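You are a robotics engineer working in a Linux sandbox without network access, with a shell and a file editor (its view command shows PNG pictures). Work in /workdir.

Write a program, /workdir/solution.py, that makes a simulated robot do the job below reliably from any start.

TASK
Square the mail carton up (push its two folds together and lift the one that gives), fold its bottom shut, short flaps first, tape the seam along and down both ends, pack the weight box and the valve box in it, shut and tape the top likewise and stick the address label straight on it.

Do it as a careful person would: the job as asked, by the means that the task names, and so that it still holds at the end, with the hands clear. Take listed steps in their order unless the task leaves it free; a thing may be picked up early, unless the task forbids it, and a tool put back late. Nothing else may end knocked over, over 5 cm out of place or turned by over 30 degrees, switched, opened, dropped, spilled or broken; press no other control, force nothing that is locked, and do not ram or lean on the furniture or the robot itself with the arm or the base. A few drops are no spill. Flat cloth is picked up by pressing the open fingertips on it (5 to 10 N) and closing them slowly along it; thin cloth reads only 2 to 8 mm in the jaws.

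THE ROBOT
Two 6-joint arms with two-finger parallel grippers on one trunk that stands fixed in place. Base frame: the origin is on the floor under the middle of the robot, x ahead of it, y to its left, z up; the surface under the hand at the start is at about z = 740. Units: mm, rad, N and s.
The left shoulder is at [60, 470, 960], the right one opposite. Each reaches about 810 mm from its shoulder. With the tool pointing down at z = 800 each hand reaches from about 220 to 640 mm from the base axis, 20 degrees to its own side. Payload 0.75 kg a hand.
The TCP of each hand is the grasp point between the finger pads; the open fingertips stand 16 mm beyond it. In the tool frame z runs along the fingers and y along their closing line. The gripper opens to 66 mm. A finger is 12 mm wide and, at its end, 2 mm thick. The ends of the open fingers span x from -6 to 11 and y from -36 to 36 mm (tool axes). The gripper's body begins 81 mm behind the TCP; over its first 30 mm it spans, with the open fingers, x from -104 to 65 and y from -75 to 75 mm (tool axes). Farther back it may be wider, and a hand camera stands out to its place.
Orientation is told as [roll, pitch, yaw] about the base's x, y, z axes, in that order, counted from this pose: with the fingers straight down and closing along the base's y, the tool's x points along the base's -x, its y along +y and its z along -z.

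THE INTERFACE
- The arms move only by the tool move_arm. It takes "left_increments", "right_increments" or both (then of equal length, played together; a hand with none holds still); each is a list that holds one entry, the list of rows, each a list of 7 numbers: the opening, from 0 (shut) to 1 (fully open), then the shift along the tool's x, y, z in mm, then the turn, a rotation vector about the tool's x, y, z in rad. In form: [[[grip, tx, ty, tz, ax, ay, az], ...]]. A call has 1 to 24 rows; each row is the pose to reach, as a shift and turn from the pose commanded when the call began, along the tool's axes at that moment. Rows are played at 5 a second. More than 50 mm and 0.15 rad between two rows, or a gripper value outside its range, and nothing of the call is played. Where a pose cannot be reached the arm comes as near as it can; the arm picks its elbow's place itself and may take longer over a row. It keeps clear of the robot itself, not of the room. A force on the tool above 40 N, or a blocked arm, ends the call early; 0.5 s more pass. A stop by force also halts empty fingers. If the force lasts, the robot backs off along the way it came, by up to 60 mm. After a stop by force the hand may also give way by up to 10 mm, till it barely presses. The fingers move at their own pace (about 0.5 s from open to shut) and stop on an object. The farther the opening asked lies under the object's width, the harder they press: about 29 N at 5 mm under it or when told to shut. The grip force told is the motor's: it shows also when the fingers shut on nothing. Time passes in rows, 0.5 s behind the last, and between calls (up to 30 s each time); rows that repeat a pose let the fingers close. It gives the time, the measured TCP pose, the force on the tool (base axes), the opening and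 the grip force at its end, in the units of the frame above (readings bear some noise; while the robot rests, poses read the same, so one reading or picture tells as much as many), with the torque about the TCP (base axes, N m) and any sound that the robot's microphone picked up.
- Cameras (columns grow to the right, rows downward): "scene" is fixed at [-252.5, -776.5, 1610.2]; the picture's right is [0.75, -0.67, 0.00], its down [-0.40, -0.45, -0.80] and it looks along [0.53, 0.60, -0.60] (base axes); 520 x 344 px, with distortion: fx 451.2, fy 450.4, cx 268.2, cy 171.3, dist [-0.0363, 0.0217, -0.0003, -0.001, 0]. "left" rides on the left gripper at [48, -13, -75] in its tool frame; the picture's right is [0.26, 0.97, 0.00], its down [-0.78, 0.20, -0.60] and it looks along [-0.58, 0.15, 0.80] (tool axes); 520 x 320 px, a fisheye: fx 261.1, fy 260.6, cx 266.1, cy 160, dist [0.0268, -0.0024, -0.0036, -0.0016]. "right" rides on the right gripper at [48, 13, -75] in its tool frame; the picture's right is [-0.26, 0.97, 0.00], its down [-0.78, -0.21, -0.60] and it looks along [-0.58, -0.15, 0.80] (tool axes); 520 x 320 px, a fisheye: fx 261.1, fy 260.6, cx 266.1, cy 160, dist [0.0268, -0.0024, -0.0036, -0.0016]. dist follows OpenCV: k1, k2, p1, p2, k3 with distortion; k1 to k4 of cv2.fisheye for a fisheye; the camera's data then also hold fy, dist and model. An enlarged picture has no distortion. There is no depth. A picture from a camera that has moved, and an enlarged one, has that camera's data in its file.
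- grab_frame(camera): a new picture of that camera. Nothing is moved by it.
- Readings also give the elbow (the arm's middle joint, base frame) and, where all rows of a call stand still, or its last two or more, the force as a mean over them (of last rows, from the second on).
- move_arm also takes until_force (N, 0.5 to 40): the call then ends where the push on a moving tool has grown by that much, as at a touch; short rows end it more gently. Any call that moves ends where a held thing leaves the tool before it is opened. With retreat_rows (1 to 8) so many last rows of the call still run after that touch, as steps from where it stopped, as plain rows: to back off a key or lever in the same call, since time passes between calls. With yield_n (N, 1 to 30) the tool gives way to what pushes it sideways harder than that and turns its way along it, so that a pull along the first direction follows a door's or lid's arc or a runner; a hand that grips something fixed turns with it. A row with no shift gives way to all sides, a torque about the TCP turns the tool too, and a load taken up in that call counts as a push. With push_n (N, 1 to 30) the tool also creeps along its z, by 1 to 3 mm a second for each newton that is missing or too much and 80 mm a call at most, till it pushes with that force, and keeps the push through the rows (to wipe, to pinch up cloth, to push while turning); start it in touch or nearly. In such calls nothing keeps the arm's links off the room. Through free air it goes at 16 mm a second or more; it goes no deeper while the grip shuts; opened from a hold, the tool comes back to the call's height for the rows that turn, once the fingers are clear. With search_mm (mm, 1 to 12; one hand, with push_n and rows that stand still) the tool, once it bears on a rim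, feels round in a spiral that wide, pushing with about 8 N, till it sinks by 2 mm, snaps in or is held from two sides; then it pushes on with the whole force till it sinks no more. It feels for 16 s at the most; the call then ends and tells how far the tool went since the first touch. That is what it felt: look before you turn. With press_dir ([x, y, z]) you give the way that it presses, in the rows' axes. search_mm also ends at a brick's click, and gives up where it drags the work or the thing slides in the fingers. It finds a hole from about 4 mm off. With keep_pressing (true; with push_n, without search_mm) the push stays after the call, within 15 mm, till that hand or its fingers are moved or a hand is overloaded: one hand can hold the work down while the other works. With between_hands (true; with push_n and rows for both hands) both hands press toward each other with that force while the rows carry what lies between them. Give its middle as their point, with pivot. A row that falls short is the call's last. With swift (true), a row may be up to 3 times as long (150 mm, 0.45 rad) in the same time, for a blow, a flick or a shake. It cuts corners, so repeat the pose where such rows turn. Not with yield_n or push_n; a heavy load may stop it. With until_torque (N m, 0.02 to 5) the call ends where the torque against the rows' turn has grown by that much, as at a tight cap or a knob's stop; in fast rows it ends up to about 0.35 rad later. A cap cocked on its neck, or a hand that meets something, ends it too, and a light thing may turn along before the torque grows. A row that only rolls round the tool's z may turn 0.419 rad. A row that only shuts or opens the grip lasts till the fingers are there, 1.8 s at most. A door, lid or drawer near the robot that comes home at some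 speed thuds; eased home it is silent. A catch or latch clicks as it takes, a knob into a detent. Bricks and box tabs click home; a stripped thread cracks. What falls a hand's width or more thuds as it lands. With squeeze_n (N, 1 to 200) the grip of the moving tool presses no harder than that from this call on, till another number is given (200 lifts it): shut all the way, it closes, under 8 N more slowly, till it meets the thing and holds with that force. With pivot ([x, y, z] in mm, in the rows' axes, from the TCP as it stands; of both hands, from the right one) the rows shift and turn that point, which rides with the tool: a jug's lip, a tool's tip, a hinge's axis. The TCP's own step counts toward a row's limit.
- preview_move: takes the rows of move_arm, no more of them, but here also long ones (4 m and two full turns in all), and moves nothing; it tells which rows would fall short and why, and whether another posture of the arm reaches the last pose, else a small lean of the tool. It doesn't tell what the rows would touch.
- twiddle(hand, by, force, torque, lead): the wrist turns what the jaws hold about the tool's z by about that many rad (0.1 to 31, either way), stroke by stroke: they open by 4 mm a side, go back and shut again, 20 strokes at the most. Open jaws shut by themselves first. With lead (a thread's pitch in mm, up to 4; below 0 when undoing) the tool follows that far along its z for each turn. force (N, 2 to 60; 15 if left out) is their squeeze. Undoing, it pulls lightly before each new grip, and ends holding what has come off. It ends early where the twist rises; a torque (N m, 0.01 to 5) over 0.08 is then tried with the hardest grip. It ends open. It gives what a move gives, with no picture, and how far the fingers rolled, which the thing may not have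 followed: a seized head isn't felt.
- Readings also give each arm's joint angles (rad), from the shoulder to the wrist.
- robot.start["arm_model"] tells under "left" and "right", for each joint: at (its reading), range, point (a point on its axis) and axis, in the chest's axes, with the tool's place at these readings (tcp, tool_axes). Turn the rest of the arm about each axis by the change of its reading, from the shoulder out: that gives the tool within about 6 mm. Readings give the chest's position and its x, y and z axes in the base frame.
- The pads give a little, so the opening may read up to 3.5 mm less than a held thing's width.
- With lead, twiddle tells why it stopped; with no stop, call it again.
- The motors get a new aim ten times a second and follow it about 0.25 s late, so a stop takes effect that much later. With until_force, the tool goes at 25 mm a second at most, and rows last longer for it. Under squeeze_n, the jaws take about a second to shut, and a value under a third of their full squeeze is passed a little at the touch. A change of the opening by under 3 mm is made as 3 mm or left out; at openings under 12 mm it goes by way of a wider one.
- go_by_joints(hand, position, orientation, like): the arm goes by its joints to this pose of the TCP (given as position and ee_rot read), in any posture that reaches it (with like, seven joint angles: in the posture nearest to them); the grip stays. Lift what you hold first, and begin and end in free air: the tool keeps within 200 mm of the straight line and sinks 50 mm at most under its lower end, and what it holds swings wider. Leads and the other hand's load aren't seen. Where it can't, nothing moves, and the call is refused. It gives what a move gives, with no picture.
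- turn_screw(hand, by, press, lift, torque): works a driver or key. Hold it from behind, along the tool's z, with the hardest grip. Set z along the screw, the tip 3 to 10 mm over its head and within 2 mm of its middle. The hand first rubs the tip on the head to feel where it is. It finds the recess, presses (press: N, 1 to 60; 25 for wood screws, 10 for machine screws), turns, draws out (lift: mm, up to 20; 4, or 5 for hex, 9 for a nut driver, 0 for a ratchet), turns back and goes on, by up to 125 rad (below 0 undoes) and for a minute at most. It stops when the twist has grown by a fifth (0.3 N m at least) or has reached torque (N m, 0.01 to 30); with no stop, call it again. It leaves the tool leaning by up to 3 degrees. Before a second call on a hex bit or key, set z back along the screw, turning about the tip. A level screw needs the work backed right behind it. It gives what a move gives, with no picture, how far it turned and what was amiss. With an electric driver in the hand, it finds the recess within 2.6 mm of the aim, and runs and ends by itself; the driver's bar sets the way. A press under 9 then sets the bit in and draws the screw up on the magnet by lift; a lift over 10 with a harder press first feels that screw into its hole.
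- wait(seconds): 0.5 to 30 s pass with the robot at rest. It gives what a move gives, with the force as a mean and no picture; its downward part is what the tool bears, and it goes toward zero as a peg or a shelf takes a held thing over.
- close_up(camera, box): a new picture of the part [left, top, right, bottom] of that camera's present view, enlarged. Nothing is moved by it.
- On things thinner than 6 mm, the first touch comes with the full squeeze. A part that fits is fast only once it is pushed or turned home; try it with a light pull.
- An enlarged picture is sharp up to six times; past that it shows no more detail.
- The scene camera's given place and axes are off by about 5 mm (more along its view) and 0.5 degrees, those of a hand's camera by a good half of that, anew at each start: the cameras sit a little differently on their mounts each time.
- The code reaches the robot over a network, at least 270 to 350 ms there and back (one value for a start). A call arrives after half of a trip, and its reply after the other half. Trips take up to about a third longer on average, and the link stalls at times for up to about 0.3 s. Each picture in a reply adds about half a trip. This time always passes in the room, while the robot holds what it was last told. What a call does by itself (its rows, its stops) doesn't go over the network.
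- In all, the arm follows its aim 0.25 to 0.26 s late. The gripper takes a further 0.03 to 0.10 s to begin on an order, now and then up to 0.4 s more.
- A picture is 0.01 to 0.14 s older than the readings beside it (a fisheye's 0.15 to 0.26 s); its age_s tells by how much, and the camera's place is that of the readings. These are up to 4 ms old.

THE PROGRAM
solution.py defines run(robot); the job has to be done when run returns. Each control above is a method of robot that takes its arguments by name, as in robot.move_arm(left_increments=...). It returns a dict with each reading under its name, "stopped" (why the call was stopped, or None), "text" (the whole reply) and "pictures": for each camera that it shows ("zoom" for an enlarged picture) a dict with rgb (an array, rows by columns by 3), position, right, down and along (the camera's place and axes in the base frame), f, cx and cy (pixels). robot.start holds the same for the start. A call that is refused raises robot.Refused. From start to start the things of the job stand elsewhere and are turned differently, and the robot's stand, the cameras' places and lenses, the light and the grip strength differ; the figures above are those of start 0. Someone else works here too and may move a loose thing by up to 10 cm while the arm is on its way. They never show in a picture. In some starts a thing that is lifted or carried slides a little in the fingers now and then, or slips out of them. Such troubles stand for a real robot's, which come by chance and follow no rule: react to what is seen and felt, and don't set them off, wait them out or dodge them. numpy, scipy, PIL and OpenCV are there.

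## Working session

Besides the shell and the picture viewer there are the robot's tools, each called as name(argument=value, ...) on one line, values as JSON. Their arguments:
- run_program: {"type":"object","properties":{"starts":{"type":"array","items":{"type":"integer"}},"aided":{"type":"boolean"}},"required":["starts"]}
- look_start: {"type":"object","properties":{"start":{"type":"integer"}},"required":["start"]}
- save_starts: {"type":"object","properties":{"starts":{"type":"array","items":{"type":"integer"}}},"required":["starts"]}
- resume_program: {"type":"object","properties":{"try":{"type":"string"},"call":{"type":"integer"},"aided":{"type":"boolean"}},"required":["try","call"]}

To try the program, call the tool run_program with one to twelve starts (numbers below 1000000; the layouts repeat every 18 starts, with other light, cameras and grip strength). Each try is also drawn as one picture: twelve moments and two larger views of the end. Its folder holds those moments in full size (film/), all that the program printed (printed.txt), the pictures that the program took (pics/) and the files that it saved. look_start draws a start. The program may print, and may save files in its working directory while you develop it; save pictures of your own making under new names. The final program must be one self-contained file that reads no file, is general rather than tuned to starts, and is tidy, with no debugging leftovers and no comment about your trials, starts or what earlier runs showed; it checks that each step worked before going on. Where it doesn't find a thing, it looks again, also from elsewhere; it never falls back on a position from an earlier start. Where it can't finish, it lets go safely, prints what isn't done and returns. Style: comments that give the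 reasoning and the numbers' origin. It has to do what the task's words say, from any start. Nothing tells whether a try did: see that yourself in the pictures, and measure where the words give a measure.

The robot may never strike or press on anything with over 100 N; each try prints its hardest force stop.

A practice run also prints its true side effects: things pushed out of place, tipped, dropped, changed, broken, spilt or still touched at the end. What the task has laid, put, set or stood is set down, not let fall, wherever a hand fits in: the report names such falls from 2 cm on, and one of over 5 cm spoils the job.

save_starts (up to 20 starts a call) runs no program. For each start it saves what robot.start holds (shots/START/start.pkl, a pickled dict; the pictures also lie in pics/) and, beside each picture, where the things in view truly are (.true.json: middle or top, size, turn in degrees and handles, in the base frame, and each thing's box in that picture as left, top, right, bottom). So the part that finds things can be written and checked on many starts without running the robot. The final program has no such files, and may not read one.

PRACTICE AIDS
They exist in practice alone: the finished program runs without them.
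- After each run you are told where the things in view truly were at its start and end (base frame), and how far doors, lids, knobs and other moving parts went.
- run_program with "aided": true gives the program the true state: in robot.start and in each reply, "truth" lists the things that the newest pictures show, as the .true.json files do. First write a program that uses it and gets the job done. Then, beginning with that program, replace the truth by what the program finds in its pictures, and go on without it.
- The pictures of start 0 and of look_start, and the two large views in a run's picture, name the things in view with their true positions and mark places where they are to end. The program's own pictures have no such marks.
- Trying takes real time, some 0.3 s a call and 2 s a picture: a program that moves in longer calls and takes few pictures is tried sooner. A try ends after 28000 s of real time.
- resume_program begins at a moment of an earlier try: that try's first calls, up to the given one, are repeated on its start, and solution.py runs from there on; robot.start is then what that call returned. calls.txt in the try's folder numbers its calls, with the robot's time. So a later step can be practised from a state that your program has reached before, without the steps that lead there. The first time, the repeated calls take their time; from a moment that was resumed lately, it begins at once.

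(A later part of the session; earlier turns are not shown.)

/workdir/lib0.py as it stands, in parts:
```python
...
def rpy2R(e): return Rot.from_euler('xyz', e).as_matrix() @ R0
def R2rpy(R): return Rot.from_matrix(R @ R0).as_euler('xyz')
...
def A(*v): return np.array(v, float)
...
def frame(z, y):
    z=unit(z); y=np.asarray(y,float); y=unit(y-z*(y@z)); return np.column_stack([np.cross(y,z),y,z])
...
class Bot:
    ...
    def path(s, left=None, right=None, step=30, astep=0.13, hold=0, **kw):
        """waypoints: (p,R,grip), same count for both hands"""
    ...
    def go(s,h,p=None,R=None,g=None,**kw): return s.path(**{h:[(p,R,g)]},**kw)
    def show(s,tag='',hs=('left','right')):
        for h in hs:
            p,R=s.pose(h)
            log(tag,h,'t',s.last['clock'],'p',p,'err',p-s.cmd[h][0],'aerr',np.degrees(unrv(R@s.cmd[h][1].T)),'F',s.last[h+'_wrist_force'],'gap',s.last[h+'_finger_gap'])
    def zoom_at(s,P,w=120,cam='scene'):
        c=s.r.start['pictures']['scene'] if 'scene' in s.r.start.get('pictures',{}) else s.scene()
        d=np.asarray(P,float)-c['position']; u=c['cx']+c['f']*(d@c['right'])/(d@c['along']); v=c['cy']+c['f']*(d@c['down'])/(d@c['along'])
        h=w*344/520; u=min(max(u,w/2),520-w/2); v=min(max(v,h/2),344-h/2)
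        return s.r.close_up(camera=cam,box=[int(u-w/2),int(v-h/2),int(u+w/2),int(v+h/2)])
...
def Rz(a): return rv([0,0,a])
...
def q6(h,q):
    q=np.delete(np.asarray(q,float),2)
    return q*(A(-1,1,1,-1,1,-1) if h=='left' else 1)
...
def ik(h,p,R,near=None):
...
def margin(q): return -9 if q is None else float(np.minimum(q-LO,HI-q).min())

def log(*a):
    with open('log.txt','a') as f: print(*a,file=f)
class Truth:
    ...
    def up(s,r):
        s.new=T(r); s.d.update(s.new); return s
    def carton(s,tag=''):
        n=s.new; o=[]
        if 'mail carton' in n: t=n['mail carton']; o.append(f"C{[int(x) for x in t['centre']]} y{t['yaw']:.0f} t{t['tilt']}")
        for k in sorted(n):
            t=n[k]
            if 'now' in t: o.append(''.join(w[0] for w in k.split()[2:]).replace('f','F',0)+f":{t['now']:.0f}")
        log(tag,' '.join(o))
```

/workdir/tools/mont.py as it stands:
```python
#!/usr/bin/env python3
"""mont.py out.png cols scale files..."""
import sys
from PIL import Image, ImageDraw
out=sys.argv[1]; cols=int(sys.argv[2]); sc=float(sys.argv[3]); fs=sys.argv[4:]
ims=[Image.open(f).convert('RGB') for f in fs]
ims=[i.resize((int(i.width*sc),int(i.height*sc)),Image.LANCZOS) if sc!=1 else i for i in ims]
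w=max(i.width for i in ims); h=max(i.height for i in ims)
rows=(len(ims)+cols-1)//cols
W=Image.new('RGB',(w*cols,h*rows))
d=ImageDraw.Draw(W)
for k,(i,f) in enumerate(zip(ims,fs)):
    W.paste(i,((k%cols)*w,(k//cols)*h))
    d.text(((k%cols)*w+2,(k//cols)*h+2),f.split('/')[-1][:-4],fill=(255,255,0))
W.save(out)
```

run_program(starts=[3], aided=true)

```text
start 3: the program ran to its end; ended at 45 s after 25 calls; force stops 0; side effects: none; picture: runs/006_start3/film.png
truly, at the start (base frame, mm): mail carton middle [390.0, -115.0, 742.0], turned -90.0 degrees; weight box middle [420.0, 183.0, 758.0], turned -107.0 degrees; mail carton inside top [345.0, -115.0, 828.0], turned -90.0 degrees; valve box middle [277.0, 147.0, 760.0], turned 64.0 degrees; address label middle [515.0, 130.0, 815.0], turned -90.0 degrees; mail carton left bottom flap middle [300.0, -80.0, 749.0], turned to 0.0 degrees (shut 90.0, open 0.0); label feeder middle [541.0, 130.0, 777.0], turned -90.0 degrees; mail carton front bottom flap middle [296.0, -115.0, 742.0], turned to 0.0 degrees (shut 90.0, open 0.0); mail carton left wall middle [390.0, -80.0, 749.0], turned to 2.0 degrees (shut 90.0, open 0.0); mail carton back bottom flap middle [296.0, -285.0, 752.0], turned to 0.0 degrees (shut 90.0, open 0.0); mail carton left top flap middle [480.0, -80.0, 749.0], turned to 0.0 degrees (shut 90.0, open 0.0); mail carton back wall middle [390.0, -285.0, 752.0], turned to 178.0 degrees (shut 90.0, open 0.0); mail carton front top flap middle [484.0, -115.0, 742.0], turned to 0.0 degrees (shut 90.0, open 0.0); mail carton back top flap middle [484.0, -285.0, 752.0], turned to 0.0 degrees (shut 90.0, open 0.0)
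truly, at the end (base frame, mm): mail carton middle [382.0, -132.0, 742.0], turned -95.0 degrees; weight box middle [420.0, 183.0, 758.0], turned -107.0 degrees; mail carton inside top [338.0, -129.0, 828.0], turned -95.0 degrees; valve box middle [277.0, 147.0, 760.0], turned 64.0 degrees; address label middle [515.0, 130.0, 815.0], turned -90.0 degrees; mail carton left wall middle [385.0, -97.0, 749.0], turned to 2.2 degrees (shut 90.0, open 0.0); mail carton left bottom flap middle [295.0, -90.0, 749.0], turned to 0.0 degrees (shut 90.0, open 0.0); mail carton left top flap middle [475.0, -105.0, 749.0], turned to -0.7 degrees (shut 90.0, open 0.0); mail carton front bottom flap middle [289.0, -125.0, 742.0], turned to 0.3 degrees (shut 90.0, open 0.0); mail carton front top flap middle [476.0, -140.0, 742.0], turned to 0.7 degrees (shut 90.0, open 0.0); red tape gun middle [364.0, -556.0, 769.0], turned 10.0 degrees; mail carton right top flap middle [455.0, -344.0, 745.0], turned to 0.3 degrees (shut 90.0, open 0.0); label feeder middle [541.0, 130.0, 777.0], turned -90.0 degrees; mail carton back wall middle [368.0, -302.0, 752.0], turned to 177.8 degrees (shut 90.0, open 0.0); mail carton back top flap middle [461.0, -309.0, 752.0], turned to 0.0 degrees (shut 90.0, open 0.0); mail carton back bottom flap middle [274.0, -294.0, 752.0], turned to 0.0 degrees (shut 90.0, open 0.0)
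truly, parts that move: mail carton left bottom flap turns from 90 (shut) to 0 (open) degrees: 0 at the start, 0 to 0 on the way, 0 at the end; mail carton front bottom flap turns from 90 (shut) to 0 (open) degrees: 0 at the start, 0 to 0.4 on the way, 0.3 at the end; mail carton left wall turns from 90 (shut) to 0 (open) degrees: 2 at the start, 2 to 50.1 on the way, 2.2 at the end; mail carton back bottom flap turns from 90 (shut) to 0 (open) degrees: 0 at the start, 0 to 0 on the way, 0 at the end; mail carton left top flap turns from 90 (shut) to 0 (open) degrees: 0 at the start, -0.8 to 0 on the way, -0.7 at the end; mail carton back wall turns from 90 (shut) to 0 (open) degrees: 178 at the start, 130 to 178 on the way, 177.8 at the end; mail carton front top flap turns from 90 (shut) to 0 (open) degrees: 0 at the start, 0 to 1.2 on the way, 0.7 at the end; mail carton back top flap turns from 90 (shut) to 0 (open) degrees: 0 at the start, 0 to 0 on the way, 0 at the end
```

```bash
cd /workdir; cat > tools/last.sh <<'EOF'
#!/bin/bash
# last.sh [cols scale glob] : log + montage of newest run
d=$(ls -d /workdir/runs/*/ | sort -V | tail -1); echo $d; cat $d/log.txt 2>/dev/null | cut -c1-220; 
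[ -n "$1" ] && /workdir/tools/mont.py /workdir/pics/m.png $1 $2 $(ls $d/pics/${3:-*zoom}.png | grep -v '/000_'); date
EOF
chmod +x tools/last.sh; tools/last.sh 4 0.75
```

```text
/workdir/runs/006_start3/
above left t 5.3 p [392.7  16.  783.2] err [ 2.7 -3.4  7.4] aerr [-0.4 -0.5 -0. ] F [0.5, -0.9, 2.2] gap 39.9
above right t 5.3 p [ 392.5 -422.   778.3] err [2.5 4.2 3.6] aerr [ 1.1 -0.6 -0.1] F [2.3, -2.2, 3.0] gap 39.9
above C[390, -115, 742] y-90 t0 bbf:0 btf:0 bw:178 fbf:0 ftf:0 lbf:0 ltf:0 lw:2 rtf:-0
down left t 7.2 p [393.   15.6 762.2] err [ 3.  -3.8  8.4] aerr [-0.5 -0.6 -0.1] F [1.5, -2.0, 3.2] gap 39.9
down right t 7.2 p [ 390.9 -421.9  756.6] err [0.9 4.3 3.9] aerr [ 1.1 -0.4 -0.1] F [-2.5, -2.0, 7.1] gap 39.5
down C[390, -115, 742] y-90 t0 bbf:0 btf:0 bw:178 fbf:0 ftf:0 lbf:0 ltf:0 lw:2 rtf:-0
push left t 9.7 p [395.6  14.  760.1] err [5.6 6.6 6.3] aerr [ 0.4 -0.1  0.9] F [-10.7, 20.1, 9.7] gap 40.2
push right t 9.7 p [ 393.4 -413.6  756.2] err [ 3.4 -9.4  1.5] aerr [ 0.6 -0.7 -0.5] F [-2.0, -18.5, 12.2] gap 38.8
push C[391, -114, 742] y-90 t0 bbf:0 btf:0 bw:178 fbf:0 ftf:0 lbf:0 ltf:0 lw:2 rtf:-0
10 left t 11.7 p [399.6  17.1 762.3] err [9.6 7.4 7. ] aerr [0.9 0.8 2.6] F [1.6, 8.5, 17.4] gap 40.9
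10 right t 11.7 p [ 389.1 -411.9  774.4] err [-0.9 -9.6 -7.7] aerr [-0.5  0.4 -0.5] F [3.7, -18.4, -5.2] gap 40.2
10 C[391, -112, 749] y-91 t3 bbf:0 btf:0 bw:178 fbf:0 ftf:1 lbf:0 ltf:-1 lw:2 rtf:-0
25 left t 14.2 p [405.9  22.4 764.5] err [15.9  9.7 10.5] aerr [0.  1.4 3.5] F [6.3, 15.5, 18.0] gap 39.9
25 right t 14.2 p [ 388.3 -406.8  811.5] err [ -1.7 -15.1  -9.6] aerr [-0.9  0.5 -1. ] F [-3.0, -20.4, -2.6] gap 40.2
25 C[396, -107, 763] y-92 t8 bbf:0 btf:0 bw:178 fbf:-0 ftf:1 lbf:0 ltf:-1 lw:2 rtf:-0 rw:2
45 left t 16.9 p [412.8  22.7 766.9] err [22.8  5.7 16.3] aerr [-0.3 -2.9  1.1] F [3.8, 7.4, 10.7] gap 39.9
45 right t 16.9 p [ 388.7 -364.6  860.6] err [-1.3 -2.8 -4.3] aerr [ 0.7  0.8 -0.5] F [-2.0, -8.4, 3.3] gap 39.9
45 C[391, -118, 747] y-91 t2 bbf:0 btf:0 bw:130 fbf:0 ftf:1 lbf:0 ltf:-1 lw:50 rbf:-0 rtf:-0 rw:50
70 left t 19.7 p [404.6  15.9 766.1] err [14.6 -1.6 16.2] aerr [-1.  -1.2  1.2] F [3.4, 2.9, 9.0] gap 39.5
70 right t 19.7 p [ 392.6 -304.5  902.5] err [2.6 0.4 3.5] aerr [ 0.5 -0.6 -0.2] F [2.0, -0.9, 2.1] gap 39.9
70 C[373, -116, 794] y-96 t22 bbf:0 btf:0 bw:154 fbf:0 ftf:1 lbf:0 ltf:-1 lw:26 rbf:-0 rtf:-0 rw:26
90 left t 22.4 p [404.5  15.6 766. ] err [14.5 -1.9 16.1] aerr [-1.2 -0.9  1.4] F [3.2, 5.0, 10.3] gap 39.5
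90 right t 22.4 p [ 390.6 -250.7  908.7] err [ 0.6 -0.1  3.1] aerr [ 0.4  0.1 -0.1] F [-3.6, -2.1, 3.2] gap 39.9
90 C[372, -106, 814] y-97 t33 bbf:0 btf:0 bw:156 fbf:0 ftf:1 lbf:0 ltf:-1 lw:24 rbf:-0 rtf:0 rw:24
110 left t 25.2 p [404.5  15.6 766. ] err [14.5 -1.9 16.1] aerr [-1.3 -0.9  1.5] F [4.7, 2.9, 9.4] gap 39.5
110 right t 25.2 p [ 388.7 -195.5  896.1] err [-1.3  0.1  3.6] aerr [ 0.3  0.4 -0.1] F [-6.2, -2.1, 4.0] gap 39.9
110 C[372, -95, 830] y-98 t42 bbf:0 btf:0 bw:162 fbf:0 ftf:1 lbf:0 ltf:-1 lw:18 rbf:-0 rtf:1 rw:18
rel left t 29.4 p [403.5  14.4 765.9] err [13.5 -3.1 16. ] aerr [-1.4 -1.1  1.3] F [4.2, 1.4, 7.5] gap 39.5
rel right t 29.4 p [ 385.6 -325.8  909. ] err [-4.4  4.1 -6.8] aerr [1.3 1.7 0.2] F [-0.3, -0.2, -5.2] gap 39.9
rel C[372, -116, 796] y-97 t24 bbf:0 btf:0 bw:163 fbf:0 ftf:1 lbf:0 ltf:-1 lw:17 rbf:-0 rtf:1 rw:17
rel left t 32.8 p [403.2  14.2 765.9] err [13.2 -3.3 16. ] aerr [-1.4 -1.1  1.3] F [5.0, 1.6, 8.3] gap 39.5
rel right t 32.8 p [ 387.3 -424.3  910.3] err [-2.7  4.2 -8.3] aerr [1.8 1.3 0.3] F [-1.8, 1.6, -4.4] gap 39.9
rel C[382, -132, 742] y-95 t0 bbf:0 btf:0 bw:178 fbf:0 ftf:1 lbf:0 ltf:-1 lw:2
wait left t 44.1 p [403.2  14.2 765.9] err [13.2 -3.3 16. ] aerr [-1.4 -1.1  1.3] F [4.4, 1.9, 9.2] gap 39.5
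wait right t 44.1 p [ 387.3 -424.5  910.4] err [-2.7  4.  -8.2] aerr [1.8 1.3 0.3] F [-2.2, 1.9, -5.0] gap 39.9
wait C[382, -132, 742] y-95 t0 bbf:0 btf:0 bw:178 fbf:0 ftf:1 lbf:0 ltf:-1 lw:2
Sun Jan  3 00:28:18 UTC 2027
```

View /workdir/pics/m.png

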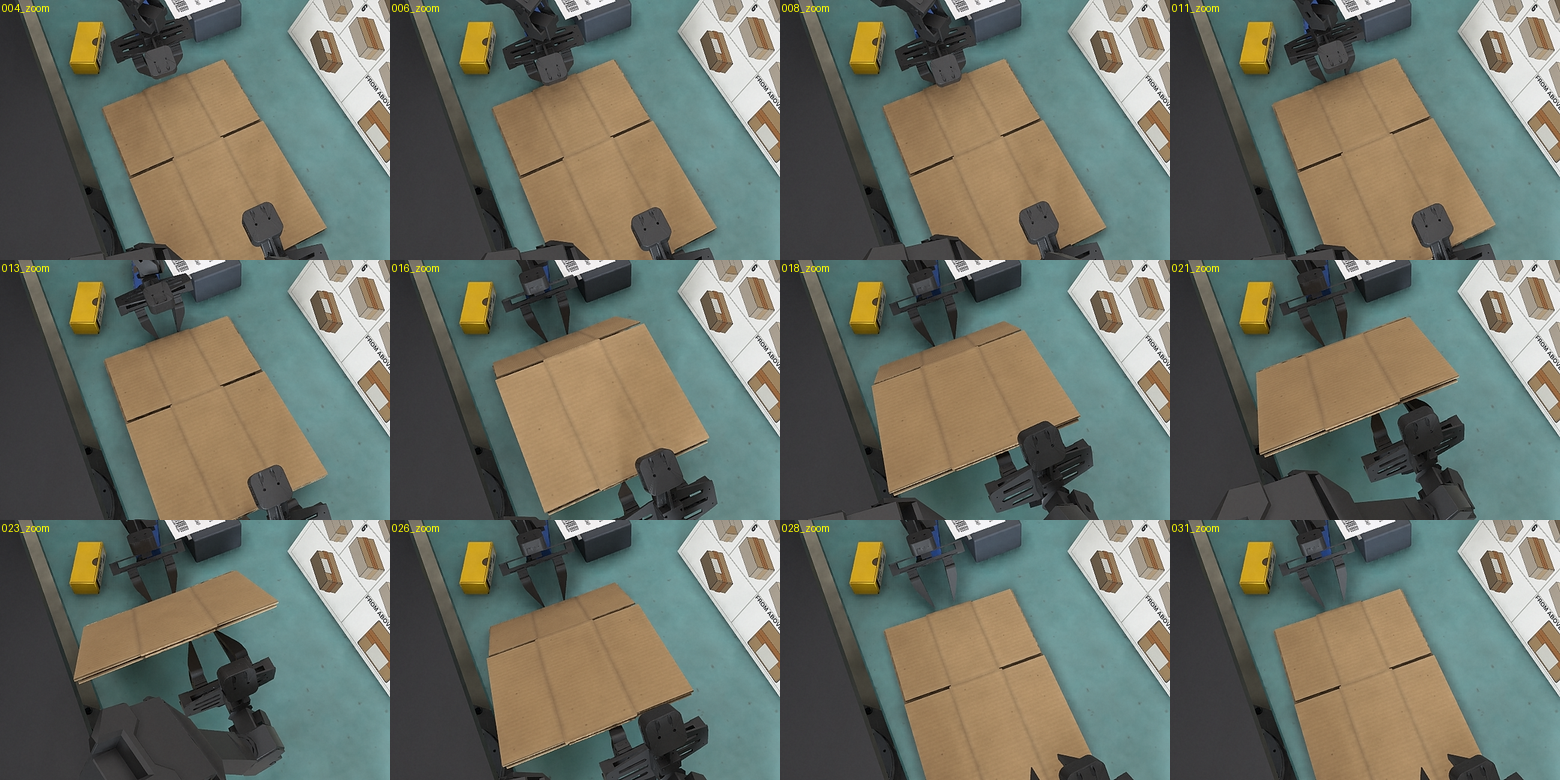

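```bash
cd /workdir; cat > t.py <<'EOF'
from lib0 import *
np.set_printoptions(precision=0,suppress=True)
# gun frame pose -> tool pose
def gunR(trav,lean):
    # travel azimuth trav; handle leans from vertical toward travel by lean
    t=A(np.cos(trav),np.sin(trav),0); up=A(0,0,1)
    x=-(up*np.cos(lean)+t*np.sin(lean)); z=np.cross(up,t); y=np.cross(z,x); return np.column_stack([x,y,z])
def toolingun(tilt,rev):
    z=A(np.sin(tilt),0,-np.cos(tilt)); return frame(z,A(0,-1 if rev else 1,0))
for tilt in (0,0.5,0.9):
  for rev in (0,1):
    print('tilt',tilt,'rev',rev)
    Rt=toolingun(tilt,rev); 
    Rg=Rz(np.radians(10)); p=A(364,-556,769)+Rg@A(-50,-17.6,0)
    s=ik('right',p,Rg@Rt); print('  grasp',np.degrees(s[0]))
    for trav in (90,120,180+45):
      for ro,lean in ((A(390,-250,800),0),(A(390,-120,860),0.5),(A(390,10,800),0.9)):
        Rg=gunR(np.radians(trav),lean); 
        c=A(390,-120,0); ro=c+Rz(np.radians(trav-90))@(ro-c)
        p=ro+Rg@(A(-50,-17.6,0)-A(141,-50.5,0))
        s=ik('right',p,Rg@Rt); print('  ',trav,p,None if s is None else [np.degrees(q) for q in s if margin(q)>0])
EOF
python3 t.py
```

```text
tilt 0 rev 0
  grasp [-23.  16. 136.   0.  28. -33.]
   90 [ 390. -283.  991.] [array([  55.,    5.,  147., -121.,   74.,  -24.]), array([ 55.,   5., 147.,  59., -74., 156.])]
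   90 [ 390.  -57. 1043.] [array([  73.,   25.,   98., -100.,   75.,  -84.]), array([ 73.,  25.,  98.,  80., -75.,  96.])]
   90 [390. 139. 944.] None
   120 [ 471. -261.  991.] [array([ 25.,   9., 140., 174.,  59.,   3.])]
   120 [ 359.  -66. 1043.] [array([  68.,    9.,  123., -131.,   54.,  -62.]), array([ 68.,   9., 123.,  49., -54., 118.])]
   120 [260. 104. 944.] [array([  87.,   43.,   88., -113.,   65.,  -96.]), array([ 87.,  43.,  88.,  67., -65.,  84.])]
   225 [505.  -5. 991.] None
   225 [ 346. -164. 1043.] [array([ 21.,  29.,  91.,  77., 111.,  29.])]
   225 [ 207. -303.  944.] [array([  5.,  21., 134.,  53., 105., -32.])]
tilt 0 rev 1
  grasp [-23.  16. 136.   0.  28. 147.]
   90 [ 390. -283.  991.] [array([  55.,    5.,  147., -121.,   74.,  156.]), array([ 55.,   5., 147.,  59., -74., -24.])]
   90 [ 390.  -57. 1043.] [array([  73.,   25.,   98., -100.,   75.,   96.]), array([ 73.,  25.,  98.,  80., -75., -84.])]
   90 [390. 139. 944.] None
   120 [ 471. -261.  991.] [array([ 25.,   9., 140.,  -6., -59.,   3.])]
   120 [ 359.  -66. 1043.] [array([  68.,    9.,  123., -131.,   54.,  118.]), array([ 68.,   9., 123.,  49., -54., -62.])]
   120 [260. 104. 944.] [array([  87.,   43.,   88., -113.,   65.,   84.]), array([ 87.,  43.,  88.,  67., -65., -96.])]
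   225 [505.  -5. 991.] None
   225 [ 346. -164. 1043.] [array([  21.,   29.,   91.,   77.,  111., -151.])]
   225 [ 207. -303.  944.] [array([  5.,  21., 134.,  53., 105., 148.])]
tilt 0.5 rev 0
  grasp [ -38.   15.  151.  104.   22. -150.]
   90 [ 390. -283.  991.] [array([ 50., -11., 138., -86.,  43., -66.]), array([ 50., -11., 138.,  94., -43., 114.])]
   90 [ 390.  -57. 1043.] [array([  71.,   28.,   76.,  -66.,   81., -111.]), array([ 71.,  28.,  76., 114., -81.,  69.])]
   90 [390. 139. 944.] None
   120 [ 471. -261.  991.] [array([ 25.,  -3., 129., 149.,   8.,  29.]), array([  25.,   -3.,  129.,  -31.,   -8., -151.])]
   120 [ 359.  -66. 1043.] [array([  71.,    8.,  105.,  -77.,   50., -111.]), array([ 71.,   8., 105., 103., -50.,  69.])]
   120 [260. 104. 944.] [array([  89.,   50.,   59.,  -76.,   77., -128.]), array([ 89.,  50.,  59., 104., -77.,  52.])]
   225 [505.  -5. 991.] None
   225 [ 346. -164. 1043.] [array([22., 13., 98., 64., 88., 35.]), array([  22.,   13.,   98., -116.,  -88., -145.])]
   225 [ 207. -303.  944.] [array([ -3.,   0., 148.,  60.,  87., -27.]), array([  -3.,    0.,  148., -120.,  -87.,  153.])]
tilt 0.5 rev 1
  grasp [-38.  15. 151. 104.  22.  30.]
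   90 [ 390. -283.  991.] [array([ 50., -11., 138., -86.,  43., 114.]), array([ 50., -11., 138.,  94., -43., -66.])]
   90 [ 390.  -57. 1043.] [array([ 71.,  28.,  76., -66.,  81.,  69.]), array([  71.,   28.,   76.,  114.,  -81., -111.])]
   90 [390. 139. 944.] None
   120 [ 471. -261.  991.] [array([  25.,   -3.,  129.,  149.,    8., -151.]), array([ 25.,  -3., 129., -31.,  -8.,  29.])]
   120 [ 359.  -66. 1043.] [array([ 71.,   8., 105., -77.,  50.,  69.]), array([  71.,    8.,  105.,  103.,  -50., -111.])]
   120 [260. 104. 944.] [array([ 89.,  50.,  59., -76.,  77.,  52.]), array([  89.,   50.,   59.,  104.,  -77., -128.])]
   225 [505.  -5. 991.] None
   225 [ 346. -164. 1043.] [array([  22.,   13.,   98.,   64.,   88., -145.]), array([  22.,   13.,   98., -116.,  -88.,   35.])]
   225 [ 207. -303.  944.] [array([ -3.,   0., 148.,  60.,  87., 153.]), array([  -3.,    0.,  148., -120.,  -87.,  -27.])]
tilt 0.9 rev 0
  grasp [-53.  29. 156. 120.  54. 175.]
   90 [ 390. -283.  991.] [array([  42.,  -11.,  124.,  -38.,   43., -115.]), array([ 42., -11., 124., 142., -43.,  65.])]
   90 [ 390.  -57. 1043.] [array([  67.,   37.,   49.,  -47.,   99., -128.]), array([ 67.,  37.,  49., 133., -99.,  52.])]
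   90 [390. 139. 944.] None
   120 [ 471. -261.  991.] [array([ 26.,  -0., 112.,   5.,  30., 172.]), array([  26.,   -0.,  112., -175.,  -30.,   -8.])]
   120 [ 359.  -66. 1043.] [array([  69.,   16.,   84.,  -47.,   69., -138.]), array([ 69.,  16.,  84., 133., -69.,  42.])]
   120 [260. 104. 944.] None
   225 [505.  -5. 991.] None
   225 [ 346. -164. 1043.] [array([ 27.,   2., 103.,  49.,  70.,  47.]), array([  27.,    2.,  103., -131.,  -70., -133.])]
   225 [ 207. -303.  944.] [array([ -3., -22., 159.,  67.,  71., -18.]), array([  -3.,  -22.,  159., -113.,  -71.,  162.])]
tilt 0.9 rev 1
  grasp [-53.  29. 156. 120.  54.  -5.]
   90 [ 390. -283.  991.] [array([ 42., -11., 124., -38.,  43.,  65.]), array([  42.,  -11.,  124.,  142.,  -43., -115.])]
   90 [ 390.  -57. 1043.] [array([ 67.,  37.,  49., -47.,  99.,  52.]), array([  67.,   37.,   49.,  133.,  -99., -128.])]
   90 [390. 139. 944.] None
   120 [ 471. -261.  991.] [array([ 26.,  -0., 112.,   5.,  30.,  -8.]), array([  26.,   -0.,  112., -175.,  -30.,  172.])]
   120 [ 359.  -66. 1043.] [array([ 69.,  16.,  84., -47.,  69.,  42.]), array([  69.,   16.,   84.,  133.,  -69., -138.])]
   120 [260. 104. 944.] None
   225 [505.  -5. 991.] None
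   225 [ 346. -164. 1043.] [array([  27.,    2.,  103.,   49.,   70., -133.]), array([  27.,    2.,  103., -131.,  -70.,   47.])]
   225 [ 207. -303.  944.] [array([ -3., -22., 159.,  67.,  71., 162.]), array([  -3.,  -22.,  159., -113.,  -71.,  -18.])]
```

```bash
cd /workdir; cat >> lib0.py <<'EOF'
def q7(h,q):
    q=np.asarray(q,float)*(A(-1,1,1,-1,1,-1) if h=='left' else 1); return [float(x) for x in np.insert(q,2,0)]
def joints_to(b,h,p,R,near):
    q=ik(h,p,R,np.radians(near)); 
    b.last=b.r.go_by_joints(hand=h,position=[float(x) for x in p],orientation=[float(x) for x in R2rpy(R)],like=q7(h,q)); b.cmd[h]=(np.asarray(p,float),R)
    log('joints',np.degrees(q),np.degrees(q6(h,b.last[h+'_joint angles'])),b.last['stopped'])
def gunR(trav,lean):
    t=A(np.cos(trav),np.sin(trav),0); up=A(0,0,1)
    x=-(up*np.cos(lean)+t*np.sin(lean)); z=np.cross(up,t); y=np.cross(z,x); return np.column_stack([x,y,z])
EOF
cat > exp.py <<'EOF'
def run(robot):
    b=Bot(robot); tr=Truth().up(robot.start)
    b.go('right',A(330,-480,980),rpy2R([0,0.2,0]))
    tr.up(robot.grab_frame(camera='right'))
    t=tr.d['red tape gun']; Rg=Rz(np.radians(t['yaw'])); gp=A(-50,-17.6,-4); G=A(*t['centre'])
    Rt=frame(A(0,0,-1),A(0,1,0))
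    def look(tag,P=None):
        b.show(tag,['right']); r=robot.grab_frame(camera='right'); tr.up(r); log('   ',tr.new.get('red tape gun'),b.last['right_wrist_torque'],b.last['right_grasp_force'])
        if P is not None: tr.up(b.zoom_at(P,200)).carton()
    b.go('right',G+Rg@(gp+A(0,0,70)),Rg@Rt); look('above')
    b.go('right',G+Rg@(gp+A(0,0,-4)),Rg@Rt,step=15); look('at')
    b.go('right',g=0,hold=5); look('shut')
    b.go('right',G+Rg@(gp+A(0,0,60)),step=10); look('lift')
    b.go('right',A(400,-400,950),step=20); look('lift',A(450,-400,900))
    tv=np.radians(105)
    def gun(ro,lean):
        Rg=gunR(tv,lean); return (ro+Rg@(gp-A(141,-50.5,0)),Rg@Rt,0)
    p,R,_=gun(A(400,-300,830),0.3)
    joints_to(b,'right',p,R,[40,0,140,-130,60,-30]); look('vert',A(400,-300,880))
EOF
cat lib0.py exp.py > solution.py
```

```text
(no output)
```

run_program(starts=[3], aided=true)

```text
start 3: the program ran to its end; ended at 25 s after 16 calls; force stops 0; side effects: mo gun is still touched; picture: runs/007_start3/film.png
truly, at the start (base frame, mm): mail carton middle [390.0, -115.0, 742.0], turned -90.0 degrees; weight box middle [420.0, 183.0, 758.0], turned -107.0 degrees; mail carton inside top [345.0, -115.0, 828.0], turned -90.0 degrees; valve box middle [277.0, 147.0, 760.0], turned 64.0 degrees; address label middle [515.0, 130.0, 815.0], turned -90.0 degrees; mail carton left bottom flap middle [300.0, -80.0, 749.0], turned to 0.0 degrees (shut 90.0, open 0.0); label feeder middle [541.0, 130.0, 777.0], turned -90.0 degrees; mail carton front bottom flap middle [296.0, -115.0, 742.0], turned to 0.0 degrees (shut 90.0, open 0.0); mail carton left wall middle [390.0, -80.0, 749.0], turned to 2.0 degrees (shut 90.0, open 0.0); mail carton back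 bottom flap middle [296.0, -285.0, 752.0], turned to 0.0 degrees (shut 90.0, open 0.0); mail carton left top flap middle [480.0, -80.0, 749.0], turned to 0.0 degrees (shut 90.0, open 0.0); mail carton back wall middle [390.0, -285.0, 752.0], turned to 178.0 degrees (shut 90.0, open 0.0); mail carton front top flap middle [484.0, -115.0, 742.0], turned to 0.0 degrees (shut 90.0, open 0.0); mail carton back top flap middle [484.0, -285.0, 752.0], turned to 0.0 degrees (shut 90.0, open 0.0)
truly, at the end (base frame, mm): mail carton middle [390.0, -115.0, 742.0], turned -90.0 degrees; weight box middle [420.0, 183.0, 758.0], turned -107.0 degrees; mail carton inside top [345.0, -115.0, 828.0], turned -90.0 degrees; valve box middle [277.0, 147.0, 760.0], turned 64.0 degrees; address label middle [515.0, 130.0, 815.0], turned -90.0 degrees; red tape gun middle [422.0, -311.0, 982.0], turned -25.0 degrees; mail carton back wall middle [390.0, -285.0, 752.0], turned to 178.0 degrees (shut 90.0, open 0.0); mail carton right wall middle [390.0, -320.0, 745.0], turned to 2.0 degrees (shut 90.0, open 0.0); mail carton back top flap middle [484.0, -285.0, 752.0], turned to 0.0 degrees (shut 90.0, open 0.0); mail carton right top flap middle [480.0, -320.0, 745.0], turned to -0.0 degrees (shut 90.0, open 0.0); mail carton back bottom flap middle [296.0, -285.0, 752.0], turned to 0.0 degrees (shut 90.0, open 0.0); label feeder middle [541.0, 130.0, 777.0], turned -90.0 degrees; mail carton front top flap middle [484.0, -115.0, 742.0], turned to 0.0 degrees (shut 90.0, open 0.0); mail carton left wall middle [390.0, -80.0, 749.0], turned to 2.0 degrees (shut 90.0, open 0.0); mail carton front bottom flap middle [296.0, -115.0, 742.0], turned to 0.0 degrees (shut 90.0, open 0.0);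 mail carton left top flap middle [480.0, -80.0, 749.0], turned to 0.0 degrees (shut 90.0, open 0.0)
truly, parts that move: mail carton left bottom flap turns from 90 (shut) to 0 (open) degrees: 0 at the start, 0 to 0 on the way, 0 at the end; mail carton front bottom flap turns from 90 (shut) to 0 (open) degrees: 0 at the start, 0 to 0 on the way, 0 at the end; mail carton left wall turns from 90 (shut) to 0 (open) degrees: 2 at the start, 2 to 2 on the way, 2 at the end; mail carton back bottom flap turns from 90 (shut) to 0 (open) degrees: 0 at the start, 0 to 0 on the way, 0 at the end; mail carton left top flap turns from 90 (shut) to 0 (open) degrees: 0 at the start, 0 to 0 on the way, 0 at the end; mail carton back wall turns from 90 (shut) to 0 (open) degrees: 178 at the start, 178 to 178 on the way, 178 at the end; mail carton front top flap turns from 90 (shut) to 0 (open) degrees: 0 at the start, 0 to 0 on the way, 0 at the end; mail carton back top flap turns from 90 (shut) to 0 (open) degrees: 0 at the start, 0 to 0 on the way, 0 at the end
```

```bash
cd /workdir; tools/last.sh 3 1 '*'
```

```text
/workdir/runs/007_start3/
above right t 6.1 p [ 322.2 -578.2  836.1] err [4.4 3.8 1.1] aerr [ 1.2 -0.4  0.3] F [2.4, -1.1, 3.7] gap 66.1
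    {'name': 'red tape gun', 'centre': [364.0, -556.0, 769.0], 'size': [307.0, 125.0, 58.0], 'yaw': 10.0, 'tilt': 0, 'foot_top_z': [740.0, 798.0], 'handles': [[275.0, -589.0, 769.0]]} [0.02, 0.13, 0.03] 0.1
at right t 8.6 p [ 322.8 -578.3  761.8] err [5.  3.7 0.8] aerr [ 1.2 -0.5 -0.2] F [2.5, -1.4, 3.0] gap 66.1
    {'name': 'red tape gun', 'centre': [364.0, -556.0, 769.0], 'size': [307.0, 125.0, 58.0], 'yaw': 10.0, 'tilt': 0, 'foot_top_z': [740.0, 798.0], 'handles': [[275.0, -589.0, 769.0]]} [0.05, 0.14, 0.0] 0.1
shut right t 11.6 p [ 322.3 -578.2  760.6] err [ 4.5  3.8 -0.4] aerr [ 1.1 -0.6 -0.1] F [1.8, -1.2, 2.4] gap 21.7
    {'name': 'red tape gun', 'centre': [364.0, -553.0, 769.0], 'size': [307.0, 125.0, 58.0], 'yaw': 8.0, 'tilt': 0, 'foot_top_z': [740.0, 798.0], 'handles': [[274.0, -584.0, 769.0]]} [-0.13, 0.02, 0.0] 32.7
lift right t 14.4 p [ 311.5 -574.4  812.4] err [ -6.3   7.6 -12.6] aerr [2.1 1.8 0.1] F [-1.2, 1.2, -10.3] gap 21.7
    {'name': 'red tape gun', 'centre': [355.0, -547.0, 808.0], 'size': [307.0, 125.0, 58.0], 'yaw': 10.0, 'tilt': 16, 'foot_top_z': [738.0, 879.0], 'handles': [[269.0, -579.0, 833.0]]} [-0.18, -0.03, -0.03] 32.2
lift right t 18.2 p [ 395.5 -400.5  946.4] err [-4.5 -0.5 -3.6] aerr [0.8 0.7 0. ] F [-6.7, -2.2, -5.8] gap 21.7
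    {'name': 'red tape gun', 'centre': [437.0, -375.0, 936.0], 'size': [307.0, 125.0, 58.0], 'yaw': 10.0, 'tilt': 22, 'foot_top_z': [851.0, 1021.0], 'handles': [[355.0, -407.0, 971.0]]} [-0.11, 0.1, 0.03] 33.2
 C[390, -115, 742] y-90 t0 bbf:0 btf:0 bw:178 fbf:0 ftf:0 lbf:0 lw:2 rbf:-0 rw:2
joints [  44.8   -6.3  150.2 -144.6   59.3  -37.1] [  44.7   -5.9  150.1 -144.1   58.6  -36.9] None
vert right t 23.7 p [ 398.  -275.8 1017.6] err [ 0.6 -1.  -4.6] aerr [ 0.2  1.1 -0.3] F [0.7, 1.5, 0.9] gap 21.7
    {'name': 'red tape gun', 'centre': [422.0, -311.0, 982.0], 'size': [307.0, 125.0, 58.0], 'yaw': -25.0, 'tilt': 108, 'foot_top_z': [816.0, 1148.0], 'handles': [[382.0, -278.0, 1062.0]]} [0.09, 0.32, 0.02] 32.8
 C[390, -115, 742] y-90 t0 bbf:0 btf:0 bw:178 fbf:0 ftf:0 ltf:0 lw:2 rtf:-0 rw:2
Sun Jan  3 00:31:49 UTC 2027
```

View /workdir/pics/m.png

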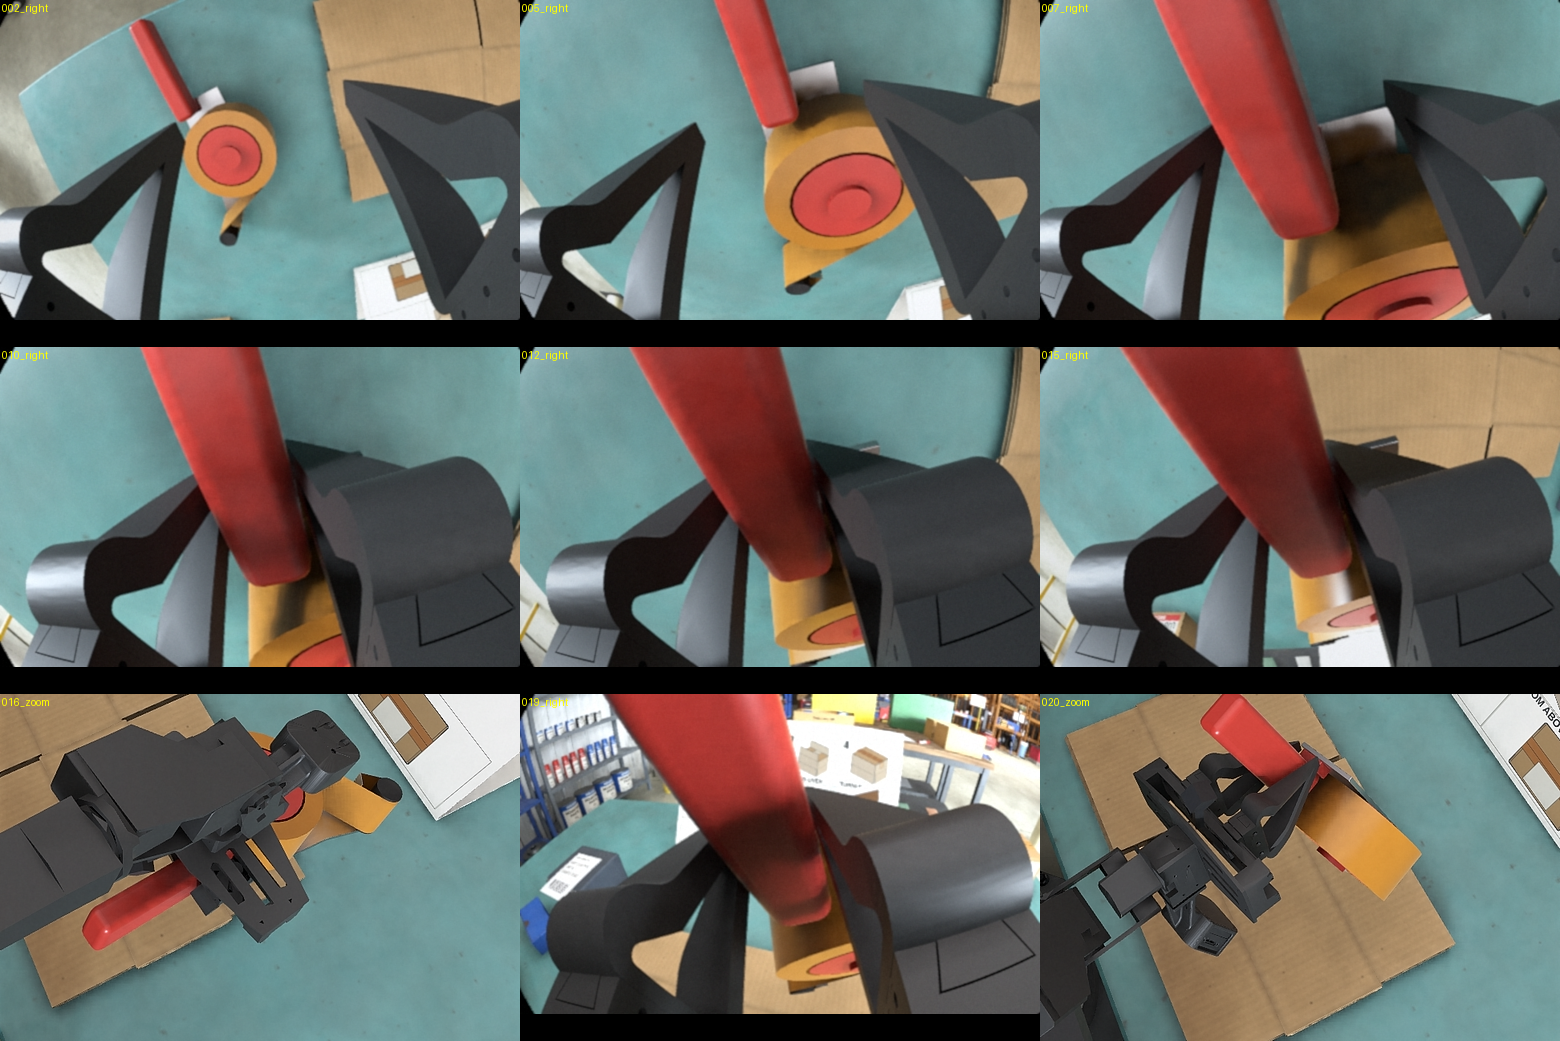

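```bash
cd /workdir; cat > exp.py <<'EOF'
def run(robot):
    b=Bot(robot); tr=Truth().up(robot.start)
    b.go('right',A(330,-480,980),rpy2R([0,0.2,0]))
    tr.up(robot.grab_frame(camera='right'))
    def look(tag):
        b.show(tag,['right']); r=robot.grab_frame(camera='right'); tr.up(r); t=tr.new.get('red tape gun'); log('   ',t and (t['centre'],t['yaw'],t['tilt'],t['handles']),b.last['right_wrist_torque'],b.last['right_grasp_force'])
    for tilt,gp in ((0,A(-33,-17.6,2)),(-0.5,A(-68,-17.6,0)),(0.5,A(-40,-17.6,2)),(0.8,A(-42,-17.6,2))):
        t=tr.d['red tape gun']; Rg=Rz(np.radians(t['yaw'])); G=A(*t['centre'])
        Rt=frame(A(np.sin(tilt),0,-np.cos(tilt)),A(0,1,0))
        try:
            if tilt>0:
                joints_to(b,'right',G+Rg@(gp+A(0,0,90)),Rg@Rt,[-30,10,150,-80,-20,30])
            b.go('right',G+Rg@(gp+A(0,0,70)),Rg@Rt,g=0.6)
            b.go('right',G+Rg@(gp+A(0,0,-4)),Rg@Rt,step=15)
            b.go('right',g=0,hold=5); look('shut %.1f'%tilt)
            b.go('right',G+Rg@(gp+A(0,0,120)),step=10); b.last=robot.wait(seconds=3); look('lift')
            b.zoom_at(G+A(0,0,100),200)
            b.go('right',G+Rg@(gp+A(0,0,0)),step=10)
            b.go('right',g=0.6,hold=3)
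            b.go('right',G+Rg@(gp+A(0,0,90)),step=20); tr.up(robot.grab_frame(camera='right'))
        except Exception as e: log('ERR',repr(e))
EOF
cat lib0.py exp.py > solution.py
```

```text
(no output)
```

run_program(starts=[0], aided=true)

```text
start 0: the program ran to its end; ended at 96 s after 52 calls; force stops 0; side effects: none; picture: runs/008_start0/film.png
truly, at the start (base frame, mm): mail carton middle [361.0, -46.0, 742.0], turned -85.0 degrees; weight box middle [398.0, 185.0, 758.0], turned 102.0 degrees; mail carton inside top [316.0, -50.0, 828.0], turned -85.0 degrees; valve box middle [276.0, 158.0, 760.0], turned -118.0 degrees; address label middle [548.0, 103.0, 815.0], turned -57.0 degrees; mail carton back wall middle [374.0, -216.0, 752.0], turned to 178.0 degrees (shut 90.0, open 0.0); mail carton back top flap middle [468.0, -208.0, 752.0], turned to 0.0 degrees (shut 90.0, open 0.0); mail carton right wall middle [377.0, -251.0, 745.0], turned to 2.0 degrees (shut 90.0, open 0.0); mail carton back bottom flap middle [280.0, -223.0, 752.0], turned to 0.0 degrees (shut 90.0, open 0.0); mail carton right bottom flap middle [287.0, -258.0, 745.0], turned to -0.0 degrees (shut 90.0, open 0.0); mail carton front top flap middle [454.0, -39.0, 742.0], turned to 0.0 degrees (shut 90.0, open 0.0); mail carton left wall middle [358.0, -11.0, 749.0], turned to 2.0 degrees (shut 90.0, open 0.0); mail carton front bottom flap middle [267.0, -54.0, 742.0], turned to 0.0 degrees (shut 90.0, open 0.0); mail carton left top flap middle [447.0, -4.0, 749.0], turned to 0.0 degrees (shut 90.0, open 0.0); mail carton left bottom flap middle [268.0, -19.0, 749.0], turned to 0.0 degrees (shut 90.0, open 0.0); label feeder middle [570.0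, 117.0, 777.0], turned -57.0 degrees
truly, at the end (base frame, mm): mail carton middle [361.0, -46.0, 742.0], turned -85.0 degrees; weight box middle [398.0, 185.0, 758.0], turned 102.0 degrees; mail carton inside top [316.0, -50.0, 828.0], turned -85.0 degrees; valve box middle [276.0, 158.0, 760.0], turned -118.0 degrees; address label middle [548.0, 103.0, 815.0], turned -57.0 degrees; red tape gun middle [463.0, -500.0, 769.0], turned 26.0 degrees; label feeder middle [570.0, 117.0, 777.0], turned -57.0 degrees; mail carton right wall middle [377.0, -251.0, 745.0], turned to 2.0 degrees (shut 90.0, open 0.0); mail carton right top flap middle [466.0, -244.0, 745.0], turned to -0.0 degrees (shut 90.0, open 0.0); mail carton right bottom flap middle [287.0, -258.0, 745.0], turned to -0.0 degrees (shut 90.0, open 0.0); mail carton left wall middle [358.0, -11.0, 749.0], turned to 2.0 degrees (shut 90.0, open 0.0); mail carton left top flap middle [447.0, -4.0, 749.0], turned to 0.0 degrees (shut 90.0, open 0.0); mail carton back wall middle [374.0, -216.0, 752.0], turned to 178.0 degrees (shut 90.0, open 0.0); mail carton back top flap middle [468.0, -208.0, 752.0], turned to 0.0 degrees (shut 90.0, open 0.0); mail carton left bottom flap middle [268.0, -19.0, 749.0], turned to 0.0 degrees (shut 90.0, open 0.0); mail carton back bottom flap middle [280.0, -223.0, 752.0], turned to 0.0 degrees (shut 90.0, open 0.0)
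truly, parts that move: mail carton back wall turns from 90 (shut) to 0 (open) degrees: 178 at the start, 178 to 178 on the way, 178 at the end; mail carton back top flap turns from 90 (shut) to 0 (open) degrees: 0 at the start, 0 to 0 on the way, 0 at the end; mail carton right wall turns from 90 (shut) to 0 (open) degrees: 2 at the start, 2 to 2 on the way, 2 at the end; mail carton back bottom flap turns from 90 (shut) to 0 (open) degrees: 0 at the start, 0 to 0 on the way, 0 at the end; mail carton right bottom flap turns from 90 (shut) to 0 (open) degrees: -0 at the start, -0 to -0 on the way, -0 at the end; mail carton front top flap turns from 90 (shut) to 0 (open) degrees: 0 at the start, 0 to 0 on the way, 0 at the end; mail carton left wall turns from 90 (shut) to 0 (open) degrees: 2 at the start, 2 to 2 on the way, 2 at the end; mail carton front bottom flap turns from 90 (shut) to 0 (open) degrees: 0 at the start, 0 to 0 on the way, 0 at the end
```

```bash
cd /workdir; tools/last.sh 4 0.75
```

```text
/workdir/runs/008_start0/
shut 0.0 right t 9.7 p [ 437.  -526.6  770. ] err [3.  2.9 3. ] aerr [ 0.8 -0.5  0. ] F [-1.8, 0.4, 6.0] gap 21.8
    ([460.0, -497.0, 769.0], 23.0, 0, [[382.0, -550.0, 769.0]]) [-0.21, -0.24, -0.12] 29.5
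lift right t 17.4 p [ 428.2 -525.1  874. ] err [ -5.8   4.4 -17. ] aerr [1.4 2.7 0.3] F [-1.0, -0.2, -9.3] gap 21.7
    ([450.0, -494.0, 852.0], 27.0, 33, [[387.0, -546.0, 901.0]]) [-0.18, -0.03, -0.04] 28.9
shut -0.5 right t 31.3 p [ 406.3 -538.4  766.6] err [1.5 3.3 1.6] aerr [ 1.  -0.4 -0.2] F [0.0, 0.0, 4.7] gap 22.0
    ([458.0, -495.0, 769.0], 24.0, 0, [[380.0, -550.0, 769.0]]) [-0.17, 0.02, -0.11] 28.8
lift right t 39.0 p [ 399.  -538.1  873.9] err [ -5.8   3.6 -15.1] aerr [ 1.1  2.1 -0.2] F [-1.0, -0.1, -8.7] gap 21.7
    ([445.0, -495.0, 840.0], 27.0, 30, [[380.0, -547.0, 885.0]]) [-0.21, -0.19, 0.03] 28.9
joints [ -19.2    6.4  129.4 -137.6  -29.7  101.1] [ -19.     8.3  129.2 -137.8  -29.4  101.1] None
shut 0.5 right t 56.1 p [ 431.4 -528.3  766. ] err [-0.8  0.6 -1. ] aerr [0.1 0.5 0.3] F [0.5, 1.3, 4.8] gap 21.9
    ([462.0, -499.0, 769.0], 26.0, 0, [[386.0, -556.0, 769.0]]) [-0.09, -0.06, -0.1] 29.2
lift right t 63.7 p [ 423.1 -525.9  870.7] err [ -9.1   3.  -20.3] aerr [0.7 3.2 0.5] F [-0.4, 0.7, -10.9] gap 21.8
    ([458.0, -495.0, 867.0], 26.0, 12, [[383.0, -551.0, 886.0]]) [-0.27, 0.08, -0.14] 28.6
joints [-27.8   8.7 136.8 -94.5 -35.5  52. ] [-27.6   8.9 136.5 -94.9 -35.2  52.2] None
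shut 0.8 right t 78.8 p [ 427.4 -534.4  766.3] err [-4.6  0.8 -0.7] aerr [ 0.2  0.7 -0.3] F [-8.8, 1.1, 14.5] gap 21.8
    ([463.0, -502.0, 773.0], 26.0, 6, [[387.0, -558.0, 763.0]]) [-0.33, 1.27, 0.2] 29.2
lift right t 86.5 p [ 423.3 -533.2  872.1] err [ -8.7   2.  -18.9] aerr [0.5 3.  0.3] F [0.0, -0.6, -10.6] gap 21.8
    ([461.0, -501.0, 879.0], 26.0, 5, [[385.0, -558.0, 871.0]]) [-0.35, 0.21, -0.16] 29.5
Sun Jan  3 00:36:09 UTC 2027
```

View /workdir/pics/m.png

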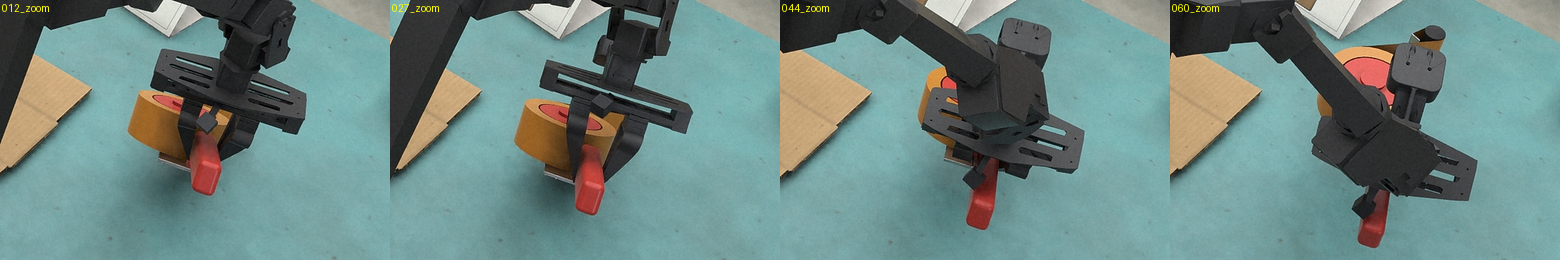

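```bash
cd /workdir; cat > exp.py <<'EOF'
def run(robot):
    b=Bot(robot); tr=Truth().up(robot.start)
    b.go('right',A(330,-480,980),rpy2R([0,0.2,0]))
    tr.up(robot.grab_frame(camera='right'))
    tilt,gp=0.66,A(-42,-17.6,2)
    t=tr.d['red tape gun']; Rg=Rz(np.radians(t['yaw'])); G=A(*t['centre'])
    Rt=frame(A(np.sin(tilt),0,-np.cos(tilt)),A(0,1,0))
    def look(tag,P,w=130):
        b.show(tag,['right']); tr.up(b.zoom_at(P,w)); t=tr.new.get('red tape gun'); log('   ',t and (t['centre'],t['yaw'],t['tilt'],t['handles']),b.last['right_wrist_torque'],[l for l in b.last['text'].split('\n') if 'sound' in l or 'hear' in l]); tr.carton()
    joints_to(b,'right',G+Rg@(gp+A(0,0,90)),Rg@Rt,[-30,10,150,-80,-20,30])
    b.go('right',G+Rg@(gp+A(0,0,70)),Rg@Rt,g=0.6)
    b.go('right',G+Rg@(gp+A(0,0,-4)),Rg@Rt,step=15)
    b.go('right',g=0,hold=5)
    b.go('right',G+Rg@(gp+A(0,0,200)),step=15)
    tv=np.radians(90)
    def gun(ro,lean):
        Rg=gunR(tv,lean); return (ro+Rg@(gp-A(141,-50.5,0)),Rg@Rt,0)
    p,R,_=gun(A(390,-330,830),0.5)
    joints_to(b,'right',p,R,[50,0,140,-80,50,-80]); look('vert',A(390,-330,830))
    b.path(right=[gun(A(390,-330,785),0.5)],step=10); look('near',A(390,-330,780),90)
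    b.path(right=[gun(A(390,-330,763),0.5)],step=5); look('touch',A(390,-330,780),90)
    b.path(right=[gun(A(390,-300,763),0.5)],step=5); look('roll',A(390,-300,780),90)
    b.path(right=[gun(A(390,-200,763),0.5)],step=8); look('roll',A(390,-260,780))
    b.path(right=[gun(A(390,-190,790),0.5)],step=8); look('lift',A(390,-260,780))
EOF
cat lib0.py exp.py > solution.py
```

```text
(no output)
```

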